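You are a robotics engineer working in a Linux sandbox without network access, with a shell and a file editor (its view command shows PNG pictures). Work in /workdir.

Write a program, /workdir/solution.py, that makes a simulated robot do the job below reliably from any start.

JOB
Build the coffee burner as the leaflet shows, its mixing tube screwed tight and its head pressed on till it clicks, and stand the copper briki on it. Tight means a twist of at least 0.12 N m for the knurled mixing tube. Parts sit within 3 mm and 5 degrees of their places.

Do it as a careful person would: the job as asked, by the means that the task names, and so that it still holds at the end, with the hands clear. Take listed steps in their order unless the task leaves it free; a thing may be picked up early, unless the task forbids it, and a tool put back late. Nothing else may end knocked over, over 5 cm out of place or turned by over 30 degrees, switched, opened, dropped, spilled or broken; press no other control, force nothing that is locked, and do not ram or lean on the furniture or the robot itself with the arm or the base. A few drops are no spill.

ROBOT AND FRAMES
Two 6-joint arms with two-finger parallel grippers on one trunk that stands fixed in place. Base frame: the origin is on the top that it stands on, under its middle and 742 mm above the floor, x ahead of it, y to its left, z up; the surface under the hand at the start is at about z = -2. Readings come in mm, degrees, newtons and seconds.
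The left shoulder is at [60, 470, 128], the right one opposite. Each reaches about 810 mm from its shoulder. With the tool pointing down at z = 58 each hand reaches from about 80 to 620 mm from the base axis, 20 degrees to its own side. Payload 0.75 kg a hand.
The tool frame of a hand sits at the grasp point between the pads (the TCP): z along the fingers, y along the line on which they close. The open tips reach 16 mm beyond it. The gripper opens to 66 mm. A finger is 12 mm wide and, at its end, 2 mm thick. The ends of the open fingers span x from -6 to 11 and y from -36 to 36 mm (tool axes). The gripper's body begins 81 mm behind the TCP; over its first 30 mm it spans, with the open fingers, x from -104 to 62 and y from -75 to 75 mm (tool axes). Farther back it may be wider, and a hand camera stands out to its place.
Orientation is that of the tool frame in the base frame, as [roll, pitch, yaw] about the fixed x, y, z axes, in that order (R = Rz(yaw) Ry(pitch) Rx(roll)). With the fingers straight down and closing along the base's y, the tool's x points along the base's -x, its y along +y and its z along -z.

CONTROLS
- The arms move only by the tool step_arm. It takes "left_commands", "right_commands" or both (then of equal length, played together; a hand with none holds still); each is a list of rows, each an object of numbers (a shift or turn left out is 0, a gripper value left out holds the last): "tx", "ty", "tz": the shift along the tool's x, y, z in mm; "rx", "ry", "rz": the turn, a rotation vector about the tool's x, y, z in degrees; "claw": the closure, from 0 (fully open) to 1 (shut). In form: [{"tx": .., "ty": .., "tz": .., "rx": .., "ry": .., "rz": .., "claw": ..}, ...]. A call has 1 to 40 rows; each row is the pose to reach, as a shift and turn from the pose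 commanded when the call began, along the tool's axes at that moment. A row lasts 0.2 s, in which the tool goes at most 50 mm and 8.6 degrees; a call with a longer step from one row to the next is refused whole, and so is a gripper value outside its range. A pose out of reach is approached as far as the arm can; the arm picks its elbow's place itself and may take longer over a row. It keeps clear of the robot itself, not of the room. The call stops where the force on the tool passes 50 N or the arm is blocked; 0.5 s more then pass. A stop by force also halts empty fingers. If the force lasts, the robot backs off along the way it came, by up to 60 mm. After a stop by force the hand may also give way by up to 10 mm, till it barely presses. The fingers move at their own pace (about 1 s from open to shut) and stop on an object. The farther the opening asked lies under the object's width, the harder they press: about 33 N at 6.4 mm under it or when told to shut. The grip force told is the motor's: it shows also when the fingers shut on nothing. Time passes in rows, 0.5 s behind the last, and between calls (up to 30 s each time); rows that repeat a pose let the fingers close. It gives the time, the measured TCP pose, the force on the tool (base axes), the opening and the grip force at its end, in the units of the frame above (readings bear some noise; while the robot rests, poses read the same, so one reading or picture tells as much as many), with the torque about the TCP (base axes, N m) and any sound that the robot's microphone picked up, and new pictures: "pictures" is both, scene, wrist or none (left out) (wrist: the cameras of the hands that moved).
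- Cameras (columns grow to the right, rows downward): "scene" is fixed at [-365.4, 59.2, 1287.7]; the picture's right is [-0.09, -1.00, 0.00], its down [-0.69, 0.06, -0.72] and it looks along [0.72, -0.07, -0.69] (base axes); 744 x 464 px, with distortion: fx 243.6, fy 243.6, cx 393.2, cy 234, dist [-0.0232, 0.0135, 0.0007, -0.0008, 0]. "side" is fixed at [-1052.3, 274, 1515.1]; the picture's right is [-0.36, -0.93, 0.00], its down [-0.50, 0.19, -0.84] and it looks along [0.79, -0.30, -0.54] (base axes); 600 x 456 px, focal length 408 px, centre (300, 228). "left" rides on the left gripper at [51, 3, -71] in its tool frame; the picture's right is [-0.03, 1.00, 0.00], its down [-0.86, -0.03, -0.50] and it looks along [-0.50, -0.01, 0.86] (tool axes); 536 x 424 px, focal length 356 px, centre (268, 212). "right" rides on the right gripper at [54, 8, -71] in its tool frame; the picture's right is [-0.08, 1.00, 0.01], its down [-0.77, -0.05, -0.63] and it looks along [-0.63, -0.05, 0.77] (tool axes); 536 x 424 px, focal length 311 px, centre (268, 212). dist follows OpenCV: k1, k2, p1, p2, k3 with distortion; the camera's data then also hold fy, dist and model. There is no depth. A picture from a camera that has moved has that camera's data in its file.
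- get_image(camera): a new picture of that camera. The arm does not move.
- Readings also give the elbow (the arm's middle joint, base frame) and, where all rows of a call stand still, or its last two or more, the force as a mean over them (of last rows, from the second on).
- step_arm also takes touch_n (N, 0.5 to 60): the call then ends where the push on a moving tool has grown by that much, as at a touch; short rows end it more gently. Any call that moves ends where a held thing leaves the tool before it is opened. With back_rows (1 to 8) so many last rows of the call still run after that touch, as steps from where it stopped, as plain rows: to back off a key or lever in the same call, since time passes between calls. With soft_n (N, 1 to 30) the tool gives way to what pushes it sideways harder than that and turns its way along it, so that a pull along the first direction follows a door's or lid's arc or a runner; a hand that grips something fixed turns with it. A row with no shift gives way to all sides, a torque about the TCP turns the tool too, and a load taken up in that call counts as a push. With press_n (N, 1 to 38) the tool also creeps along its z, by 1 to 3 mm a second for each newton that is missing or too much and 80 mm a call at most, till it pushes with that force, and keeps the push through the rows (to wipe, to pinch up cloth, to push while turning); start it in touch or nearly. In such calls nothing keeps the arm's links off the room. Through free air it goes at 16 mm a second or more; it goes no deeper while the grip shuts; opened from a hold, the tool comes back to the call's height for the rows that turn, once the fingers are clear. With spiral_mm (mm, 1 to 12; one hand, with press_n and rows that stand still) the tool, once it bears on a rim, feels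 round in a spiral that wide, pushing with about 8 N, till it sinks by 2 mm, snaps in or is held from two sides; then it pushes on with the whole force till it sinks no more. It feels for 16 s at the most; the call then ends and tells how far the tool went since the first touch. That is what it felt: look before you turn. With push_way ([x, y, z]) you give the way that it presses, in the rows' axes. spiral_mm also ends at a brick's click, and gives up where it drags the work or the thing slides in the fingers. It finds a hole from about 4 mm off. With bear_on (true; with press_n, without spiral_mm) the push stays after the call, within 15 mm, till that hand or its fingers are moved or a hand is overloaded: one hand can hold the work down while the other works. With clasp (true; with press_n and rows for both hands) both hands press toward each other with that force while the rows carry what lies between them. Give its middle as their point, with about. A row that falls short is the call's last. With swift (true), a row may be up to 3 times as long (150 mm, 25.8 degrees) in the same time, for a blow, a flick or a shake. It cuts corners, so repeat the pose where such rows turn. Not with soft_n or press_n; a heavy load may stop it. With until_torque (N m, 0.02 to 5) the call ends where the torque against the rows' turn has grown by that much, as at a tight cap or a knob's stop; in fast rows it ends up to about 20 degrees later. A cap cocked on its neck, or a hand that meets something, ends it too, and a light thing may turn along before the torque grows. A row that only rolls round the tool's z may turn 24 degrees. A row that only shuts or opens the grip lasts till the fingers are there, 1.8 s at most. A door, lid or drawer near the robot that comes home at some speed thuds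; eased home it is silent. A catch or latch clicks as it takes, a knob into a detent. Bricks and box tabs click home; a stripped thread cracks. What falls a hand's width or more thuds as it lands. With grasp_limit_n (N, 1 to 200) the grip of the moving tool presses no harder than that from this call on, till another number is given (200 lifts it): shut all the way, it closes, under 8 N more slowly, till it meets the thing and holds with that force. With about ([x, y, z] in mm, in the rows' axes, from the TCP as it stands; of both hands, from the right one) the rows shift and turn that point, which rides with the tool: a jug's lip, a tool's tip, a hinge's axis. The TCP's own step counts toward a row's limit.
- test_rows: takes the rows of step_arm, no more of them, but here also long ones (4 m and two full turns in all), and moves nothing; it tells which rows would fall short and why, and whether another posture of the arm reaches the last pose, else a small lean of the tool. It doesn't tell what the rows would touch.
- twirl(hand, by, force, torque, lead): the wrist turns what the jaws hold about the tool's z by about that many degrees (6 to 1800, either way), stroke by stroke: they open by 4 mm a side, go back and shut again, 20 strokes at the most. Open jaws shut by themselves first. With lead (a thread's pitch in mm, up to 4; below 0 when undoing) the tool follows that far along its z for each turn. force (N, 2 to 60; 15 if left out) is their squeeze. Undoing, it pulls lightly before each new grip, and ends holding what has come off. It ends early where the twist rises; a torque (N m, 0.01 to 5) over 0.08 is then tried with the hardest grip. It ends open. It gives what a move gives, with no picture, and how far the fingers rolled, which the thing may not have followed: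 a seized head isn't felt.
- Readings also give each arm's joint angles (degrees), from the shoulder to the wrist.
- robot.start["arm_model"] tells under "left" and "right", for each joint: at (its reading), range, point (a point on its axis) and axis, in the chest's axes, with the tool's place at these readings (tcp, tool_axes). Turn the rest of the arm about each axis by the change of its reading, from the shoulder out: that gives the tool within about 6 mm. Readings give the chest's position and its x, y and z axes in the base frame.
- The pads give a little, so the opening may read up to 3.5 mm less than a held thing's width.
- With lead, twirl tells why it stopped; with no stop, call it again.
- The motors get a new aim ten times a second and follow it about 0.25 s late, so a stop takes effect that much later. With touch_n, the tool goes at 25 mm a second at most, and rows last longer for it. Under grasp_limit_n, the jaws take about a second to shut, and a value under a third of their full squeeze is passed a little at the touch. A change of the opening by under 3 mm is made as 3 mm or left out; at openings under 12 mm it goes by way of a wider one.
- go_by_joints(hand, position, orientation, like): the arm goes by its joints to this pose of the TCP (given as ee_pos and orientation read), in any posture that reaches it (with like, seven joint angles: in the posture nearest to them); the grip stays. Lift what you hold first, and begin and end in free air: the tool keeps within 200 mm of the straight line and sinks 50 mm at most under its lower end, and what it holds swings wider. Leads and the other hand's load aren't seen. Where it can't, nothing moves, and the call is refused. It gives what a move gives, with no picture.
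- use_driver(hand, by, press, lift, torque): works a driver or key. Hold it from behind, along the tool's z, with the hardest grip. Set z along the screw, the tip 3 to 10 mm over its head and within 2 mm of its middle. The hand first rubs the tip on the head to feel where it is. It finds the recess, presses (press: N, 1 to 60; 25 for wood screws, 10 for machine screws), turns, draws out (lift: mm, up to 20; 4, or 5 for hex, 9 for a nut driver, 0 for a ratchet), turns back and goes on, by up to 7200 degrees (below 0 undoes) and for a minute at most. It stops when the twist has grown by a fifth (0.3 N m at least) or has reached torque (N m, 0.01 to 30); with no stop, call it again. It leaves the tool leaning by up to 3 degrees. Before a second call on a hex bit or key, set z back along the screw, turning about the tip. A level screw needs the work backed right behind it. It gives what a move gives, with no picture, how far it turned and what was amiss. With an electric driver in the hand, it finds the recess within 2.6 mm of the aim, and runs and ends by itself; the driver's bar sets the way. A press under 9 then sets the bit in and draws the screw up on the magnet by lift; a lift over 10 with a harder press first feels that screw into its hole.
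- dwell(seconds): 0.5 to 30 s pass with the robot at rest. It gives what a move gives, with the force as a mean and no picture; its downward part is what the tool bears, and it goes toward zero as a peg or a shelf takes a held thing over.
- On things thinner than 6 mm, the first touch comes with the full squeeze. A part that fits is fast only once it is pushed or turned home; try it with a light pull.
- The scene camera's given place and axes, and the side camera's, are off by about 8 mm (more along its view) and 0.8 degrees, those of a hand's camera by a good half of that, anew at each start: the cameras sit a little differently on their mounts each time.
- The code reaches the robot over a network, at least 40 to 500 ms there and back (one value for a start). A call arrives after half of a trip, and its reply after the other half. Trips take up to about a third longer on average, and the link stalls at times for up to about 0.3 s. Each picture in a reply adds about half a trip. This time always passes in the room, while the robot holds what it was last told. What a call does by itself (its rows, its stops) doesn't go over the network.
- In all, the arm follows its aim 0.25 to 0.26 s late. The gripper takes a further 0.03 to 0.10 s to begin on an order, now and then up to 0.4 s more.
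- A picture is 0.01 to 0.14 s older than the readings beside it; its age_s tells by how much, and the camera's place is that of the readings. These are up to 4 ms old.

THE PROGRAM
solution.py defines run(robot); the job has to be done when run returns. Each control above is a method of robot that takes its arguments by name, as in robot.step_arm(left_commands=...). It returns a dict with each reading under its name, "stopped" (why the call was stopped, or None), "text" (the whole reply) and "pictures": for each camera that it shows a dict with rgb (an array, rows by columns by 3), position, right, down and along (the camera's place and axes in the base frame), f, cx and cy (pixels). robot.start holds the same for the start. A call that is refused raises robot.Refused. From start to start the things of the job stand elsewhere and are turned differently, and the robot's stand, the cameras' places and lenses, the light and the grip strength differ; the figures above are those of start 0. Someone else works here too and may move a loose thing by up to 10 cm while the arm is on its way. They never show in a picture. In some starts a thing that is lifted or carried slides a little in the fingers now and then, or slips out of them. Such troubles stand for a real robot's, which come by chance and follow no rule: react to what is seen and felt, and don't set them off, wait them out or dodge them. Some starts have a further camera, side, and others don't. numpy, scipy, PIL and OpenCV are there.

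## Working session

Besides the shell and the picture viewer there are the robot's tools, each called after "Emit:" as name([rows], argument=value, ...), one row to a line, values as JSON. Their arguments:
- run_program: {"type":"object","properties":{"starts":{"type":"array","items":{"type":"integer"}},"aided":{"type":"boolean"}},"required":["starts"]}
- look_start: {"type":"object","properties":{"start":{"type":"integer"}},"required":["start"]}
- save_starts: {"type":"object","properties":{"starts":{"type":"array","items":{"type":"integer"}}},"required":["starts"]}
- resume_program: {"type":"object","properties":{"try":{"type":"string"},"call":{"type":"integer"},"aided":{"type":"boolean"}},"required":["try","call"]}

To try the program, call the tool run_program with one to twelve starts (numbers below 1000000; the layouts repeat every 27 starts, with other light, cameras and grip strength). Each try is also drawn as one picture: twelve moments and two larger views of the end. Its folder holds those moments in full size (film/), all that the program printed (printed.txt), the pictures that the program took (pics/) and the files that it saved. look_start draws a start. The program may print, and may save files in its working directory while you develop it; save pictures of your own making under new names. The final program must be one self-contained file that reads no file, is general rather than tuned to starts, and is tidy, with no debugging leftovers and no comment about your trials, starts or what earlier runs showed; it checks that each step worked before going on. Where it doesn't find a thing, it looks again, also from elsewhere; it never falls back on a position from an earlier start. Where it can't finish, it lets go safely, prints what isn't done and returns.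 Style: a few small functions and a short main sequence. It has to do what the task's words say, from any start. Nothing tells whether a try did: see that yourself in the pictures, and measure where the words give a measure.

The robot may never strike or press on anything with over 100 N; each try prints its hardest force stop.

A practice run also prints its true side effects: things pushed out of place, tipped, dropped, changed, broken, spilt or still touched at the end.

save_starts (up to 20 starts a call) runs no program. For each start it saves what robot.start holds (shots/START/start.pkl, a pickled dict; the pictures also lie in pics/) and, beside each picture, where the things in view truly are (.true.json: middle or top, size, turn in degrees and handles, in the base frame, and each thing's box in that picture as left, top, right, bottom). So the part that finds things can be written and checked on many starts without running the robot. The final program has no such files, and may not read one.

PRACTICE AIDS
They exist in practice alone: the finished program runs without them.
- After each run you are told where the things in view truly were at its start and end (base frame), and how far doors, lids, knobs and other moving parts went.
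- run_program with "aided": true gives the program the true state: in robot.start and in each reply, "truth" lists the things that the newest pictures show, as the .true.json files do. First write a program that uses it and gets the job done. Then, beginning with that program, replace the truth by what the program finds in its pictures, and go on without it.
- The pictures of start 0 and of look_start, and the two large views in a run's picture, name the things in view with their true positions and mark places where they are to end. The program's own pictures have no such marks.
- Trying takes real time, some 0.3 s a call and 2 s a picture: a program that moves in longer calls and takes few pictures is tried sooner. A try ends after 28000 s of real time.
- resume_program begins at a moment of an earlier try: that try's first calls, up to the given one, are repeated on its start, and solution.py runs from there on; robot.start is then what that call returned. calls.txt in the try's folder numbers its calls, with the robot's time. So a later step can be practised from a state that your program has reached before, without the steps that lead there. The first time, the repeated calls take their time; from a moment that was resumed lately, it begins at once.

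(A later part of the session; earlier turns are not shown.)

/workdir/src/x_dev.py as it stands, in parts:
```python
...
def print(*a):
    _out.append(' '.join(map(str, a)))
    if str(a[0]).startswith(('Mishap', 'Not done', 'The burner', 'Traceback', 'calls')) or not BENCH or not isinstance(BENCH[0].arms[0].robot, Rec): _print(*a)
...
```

View /workdir/runs/070_start377/film.png

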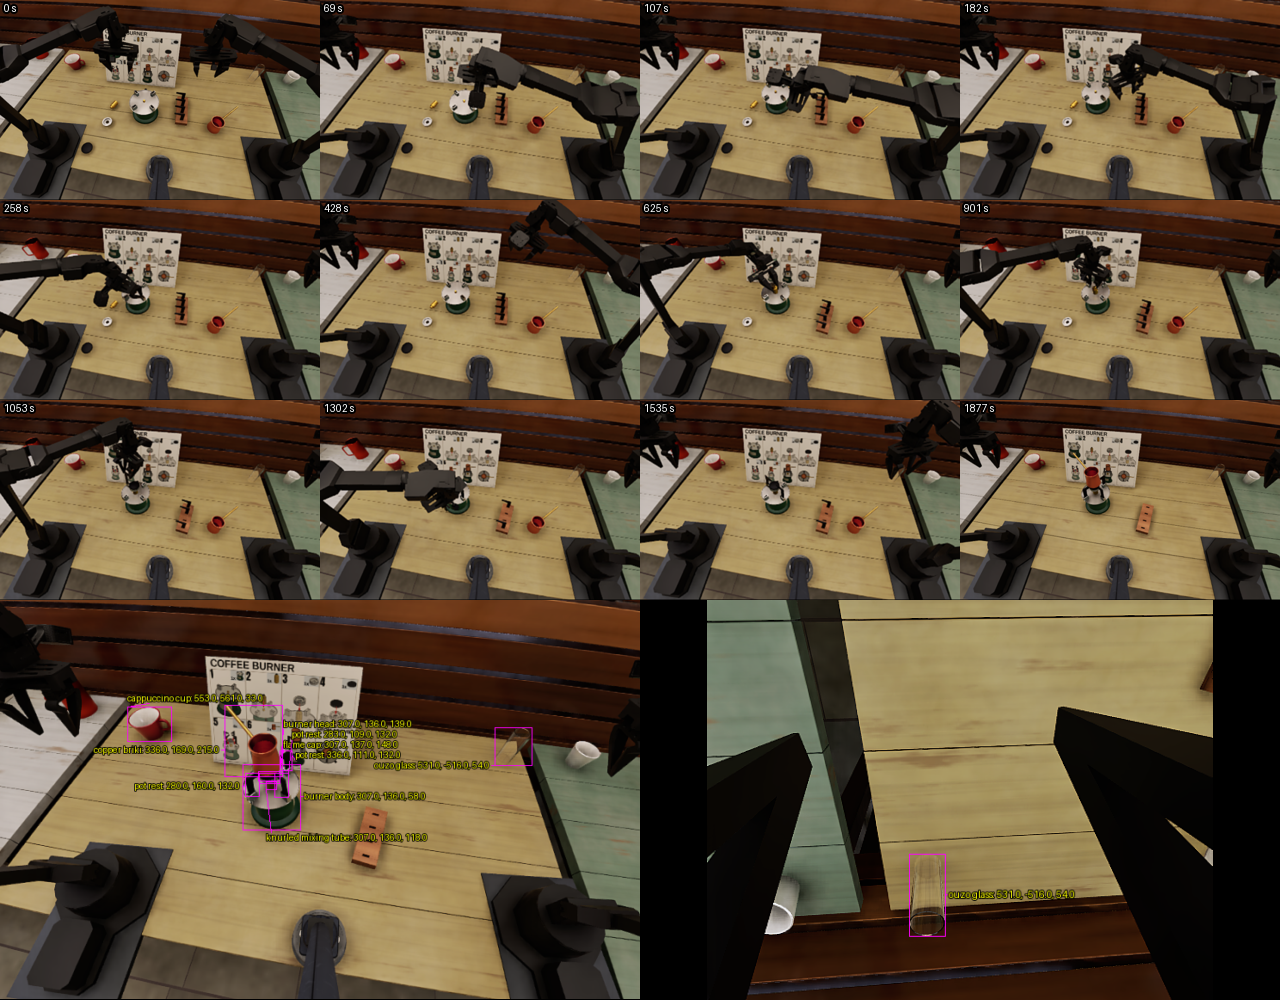

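View /workdir/runs/070_start378/film.png

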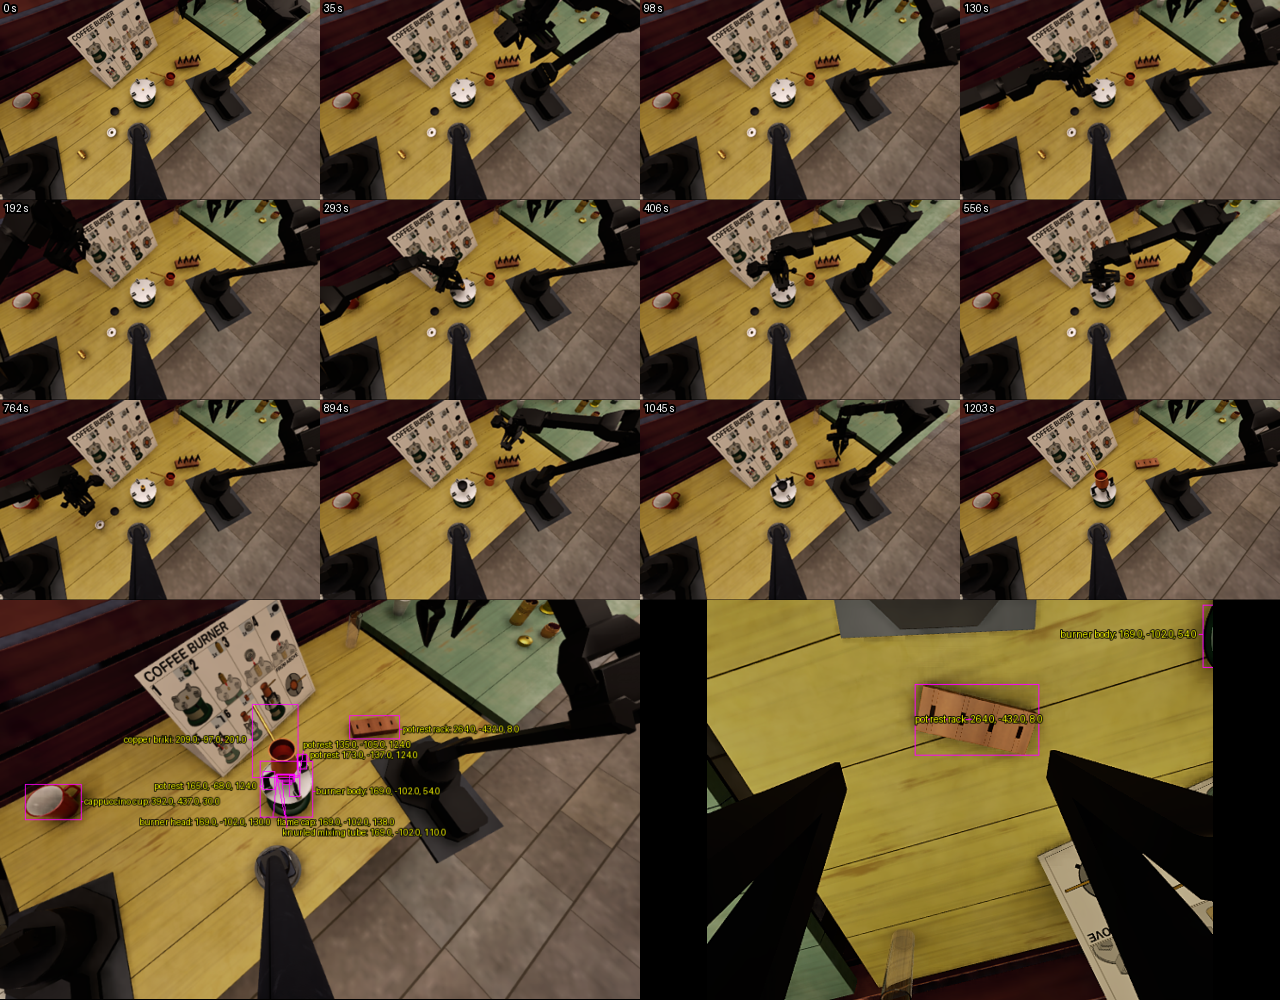

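```bash
cd /workdir && head -24 solution.py; echo ...; tail -62 solution.py; grep -n "#" solution.py | grep -i "start\|trial\|run\b\|earlier" ; tail -2 runs/070_start378/calls.txt; tail -1 runs/069_start368/calls.txt
```

```text
"""Builds the coffee burner (tube, head, cap, four pot rests) and stands the briki on it.

Lengths are in mm and angles in radians. A pose is a 4 x 4 matrix in the base frame.
"""
from collections import namedtuple
from functools import lru_cache
from itertools import chain, product

import cv2
import numpy as np
from numpy.linalg import inv, norm
from scipy.linalg import block_diag
from scipy.optimize import least_squares
from scipy.spatial import ConvexHull
from scipy.spatial.transform import Rotation


class Trouble(Exception):
    """A step did not work out."""


# ---------------------------------------------------------------- geometry

UP = np.array([0.0, 0.0, 1.0])
...
        move = next_move(bench, briki, seat)
        shallow = move.grasp._replace(pose=up(4) @ move.grasp.pose)  # on the flat of the pads, the rim stays level
        if move.cost < np.inf and pick(bench, move.arm, briki, shallow):
            goal = briki.taken_from @ shift @ frame(lead)
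            feel_in(move.arm, goal, 0)
            let_go(bench, move.arm, goal, seat)
    raise Trouble('the briki does not come to stand centrally')


def back_off(bench):
    """After a mishap: lets go of what is not being carried, and lifts the hands clear of what stopped them."""
    stopped = not all(arm.aim_known for arm in bench.arms)
    for arm in bench.arms:
        arm.aim_known = not stopped  # a stop resets the commanded poses of both arms
        if arm.pose[2, 3] < 250:
            arm.press(0)
            if not arm.held and 1 < arm.opening < arm.gap - 3:
                arm.set_opening(arm.gap)
            ways = [(0, 0, 35), *bench.rng.uniform((-20, -20, 10), (20, 20, 30), (12 * stopped, 3))]
            arm.slide(max([frame(way) @ arm.pose for way in ways],
                          key=lambda T: min(15, bench.clearance(arm, inverse(arm.hand, T))) + T[2, 3] / 5))


# ---------------------------------------------------------------- the job

def persist(bench, step):
    """Does a step. After a mishap it backs off, finds what has gone astray and tries again."""
    for attempt in range(20):
        try:
            if attempt:
                back_off(bench)
                find_lost(bench)
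            step(bench)
            return True
        except Exception as trouble:
            print('Mishap:', trouble)
    return False


def withdraw(bench):
    """Sets down what is still held and takes both hands clear."""
    for arm in sorted(bench.arms, key=lambda arm: -abs(arm.q[0])):
        if arm.held:
            set_down(bench, arm)
        bench.park(arm)


def run(robot):
    bench = Bench(robot)
    steps = [('find the body', get_bearings),
             ('find the parts', find_lost),
             ('screw the tube on tight', tighten),
             ('press the head on', press_head),
             ('lay the cap on', lambda b: mount(b, b.cap, up(131.5 * b.size))),
             *[(f'fit pot rest {n}', fit_rest) for n in (1, 2, 3, 4)],
             ('check the burner', check_burner),
             ('stand the briki on', stand_briki)]
    while steps and persist(bench, steps[0][1]):
        steps.pop(0)
    persist(bench, withdraw)
    undone = ', '.join(name for name, _ in steps)
    print(f'Not done: {undone}' if undone else 'The burner is built and the briki is on it.')
1124:Move = namedtuple('Move', 'cost arm grasp start goal seat')  # seat: the goal in the body's frame, or None
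1621:        lead = np.clip(0.6 * sum(misses[1:]), -3, 3)  # allows for the drift that the earlier shifts have shown
695 1201.3 s step_arm
696 1202.4 s step_arm
793 1229.0 s step_arm
```

```bash
cd /workdir && cp solution.py final_068.py && cat > solution.py <<'E'
def run(robot):
    for hand, pos, yaw in (('right', [300, -320, 300], -65), ('left', [290, 260, 300], 78)):
        try:
            robot.go_by_joints(hand=hand, position=pos, orientation=[180, 0, yaw])
        except robot.Refused as e:
            print(hand, e)
        robot.get_image(camera=hand)
E
```

```text
(no output)
```

Emit:
resume_program(try="070_start378", call=696, aided=true)

```text
start 378: the program ran to its end; ended at 1207 s after 4 calls; force stops 0; side effects: none; picture: runs/071_start378/film.png
truly, at the start (base frame, mm): burner body middle [170.0, -102.0, 54.0], turned 7.0 degrees; flame cap middle [162.0, 67.0, 4.0], turned 47.0 degrees; pot rest middle [236.0, -480.0, 37.0], turned -16.0 degrees; pot rest middle [246.0, -445.0, 37.0], turned -16.0 degrees; pot rest middle [256.0, -410.0, 37.0], turned -16.0 degrees; pot rest middle [266.0, -375.0, 37.0], turned -16.0 degrees; copper briki middle [219.0, -239.0, 41.0], turned 60.0 degrees; knurled mixing tube middle [29.0, 266.0, 9.0], turned -158.0 degrees; burner head middle [66.0, 114.0, 5.0], turned 100.0 degrees; cappuccino cup middle [392.0, 437.0, 30.0], turned -64.0 degrees; pot rest rack middle [265.0, -431.0, 8.0], turned -16.0 degrees; ouzo glass middle [637.0, -566.0, 52.0], turned -71.0 degrees; wine jug middle [318.0, 773.0, 53.0], turned -26.0 degrees; leaflet middle [476.0, -108.0, 131.0], turned -64.0 degrees
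truly, at the end (base frame, mm): burner body middle [169.0, -102.0, 54.0], turned 7.0 degrees; flame cap middle [169.0, -102.0, 138.0], turned 40.0 degrees; pot rest middle [135.0, -105.0, 124.0], turned -173.0 degrees; pot rest middle [203.0, -98.0, 124.0], turned 7.0 degrees; pot rest middle [165.0, -68.0, 124.0], turned 97.0 degrees; pot rest middle [173.0, -137.0, 124.0], turned -83.0 degrees; copper briki middle [209.0, -97.0, 201.0], turned 7.0 degrees; knurled mixing tube middle [169.0, -102.0, 110.0], turned -117.0 degrees; burner head middle [169.0, -102.0, 130.0], turned -121.0 degrees; pot rest rack middle [264.0, -432.0, 8.0], turned -16.0 degrees; cappuccino cup middle [392.0, 437.0, 30.0], turned -64.0 degrees; leaflet middle [476.0, -108.0, 131.0], turned -64.0 degrees
```

Emit:
resume_program(try="069_start368", call=793, aided=true)

```text
start 368: the program ran to its end; ended at 1233 s after 4 calls; force stops 0; side effects: none; picture: runs/072_start368/film.png
truly, at the start (base frame, mm): burner body middle [223.0, 36.0, 48.0], turned 31.0 degrees; flame cap middle [-12.0, 243.0, -3.0], turned -148.0 degrees; pot rest middle [163.0, -293.0, 30.0], turned -127.0 degrees; pot rest middle [193.0, -315.0, 30.0], turned -127.0 degrees; pot rest middle [222.0, -337.0, 30.0], turned -127.0 degrees; pot rest middle [251.0, -359.0, 30.0], turned -127.0 degrees; copper briki middle [132.0, -177.0, 35.0], turned 178.0 degrees; knurled mixing tube middle [121.0, 228.0, 2.0], turned 89.0 degrees; burner head middle [196.0, 404.0, -2.0], turned 95.0 degrees; leaflet middle [465.0, 52.0, 131.0], turned -90.0 degrees; pot rest rack middle [198.0, -337.0, 1.0], turned -127.0 degrees; ouzo glass middle [619.0, -444.0, 40.0], turned -100.0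 degrees
truly, at the end (base frame, mm): burner body middle [220.0, 41.0, 48.0], turned 28.0 degrees; flame cap middle [220.0, 41.0, 133.0], turned 1.0 degrees; pot rest middle [251.0, 57.0, 118.0], turned 28.0 degrees; pot rest middle [189.0, 25.0, 118.0], turned -152.0 degrees; pot rest middle [237.0, 11.0, 118.0], turned -62.0 degrees; pot rest middle [204.0, 72.0, 118.0], turned 118.0 degrees; copper briki middle [256.0, 60.0, 197.0], turned 28.0 degrees; knurled mixing tube middle [220.0, 41.0, 105.0], turned -171.0 degrees; burner head middle [220.0, 41.0, 125.0], turned -177.0 degrees; pot rest rack middle [195.0, -340.0, 1.0], turned -127.0 degrees; leaflet middle [465.0, 52.0, 131.0], turned -90.0 degrees; ouzo glass middle [619.0, -444.0, 40.0], turned -100.0 degrees
```

```bash
cd /workdir && cp final_068.py solution.py && cmp solution.py runs/070_start380/solution.py && echo restored
```

```text
restored
```

View /workdir/runs/070_start376/film.png

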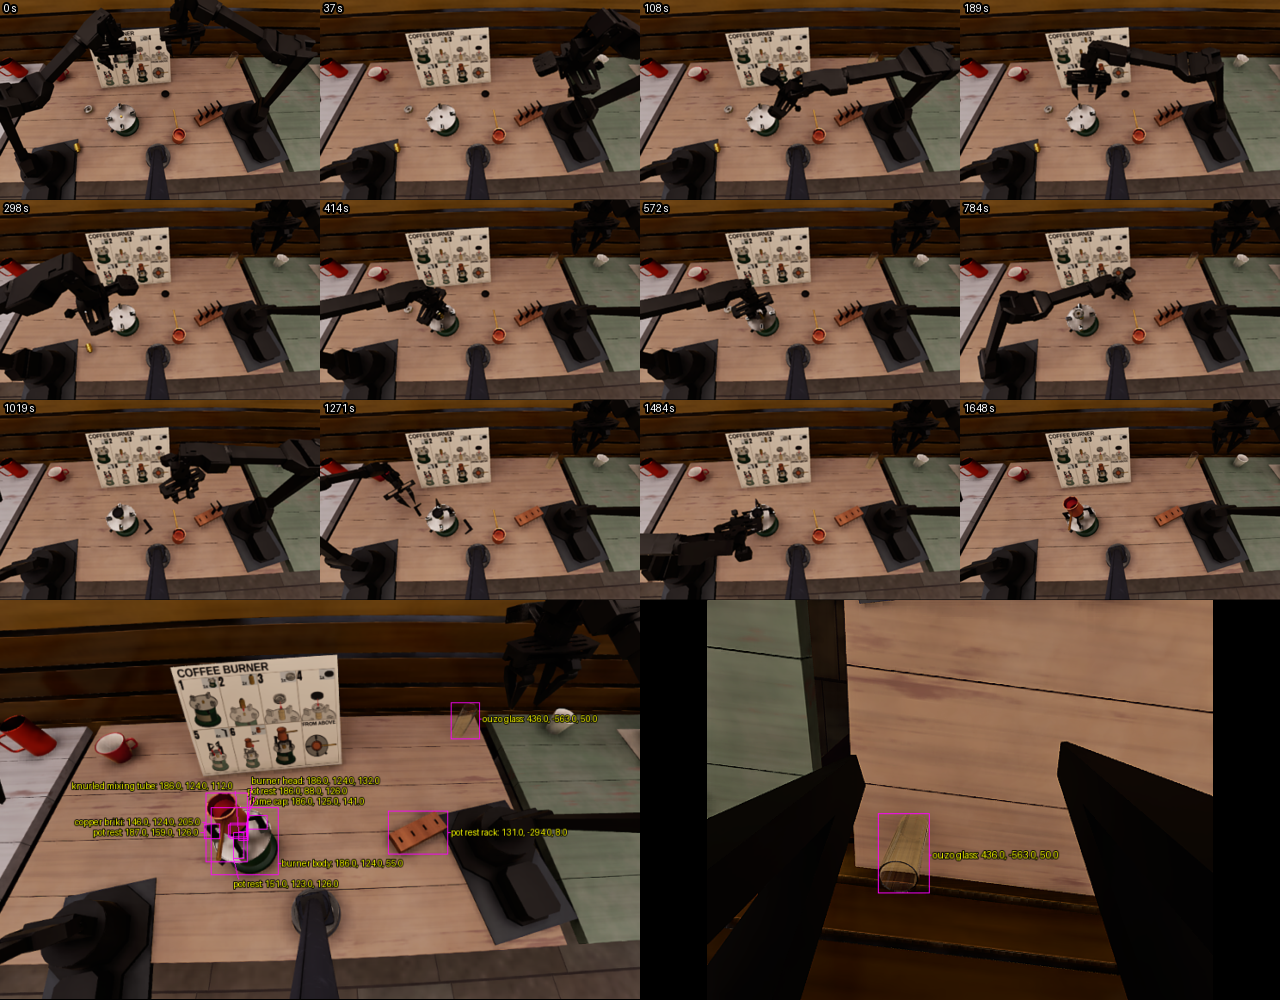

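```bash
cd /workdir && for r in runs/069_start3{65..72} runs/070_start3{73..80}; do cmp solution.py $r/solution.py || echo DIFF $r; done; python -c "import solution; print(solution.run)"; grep -lc Mishap runs/069_*/printed.txt runs/070_*/printed.txt
```

```text
<function run at 0x7fe28df1ef20>
runs/069_start367/printed.txt
runs/069_start368/printed.txt
runs/069_start372/printed.txt
runs/070_start376/printed.txt
runs/070_start377/printed.txt
runs/070_start378/printed.txt
```

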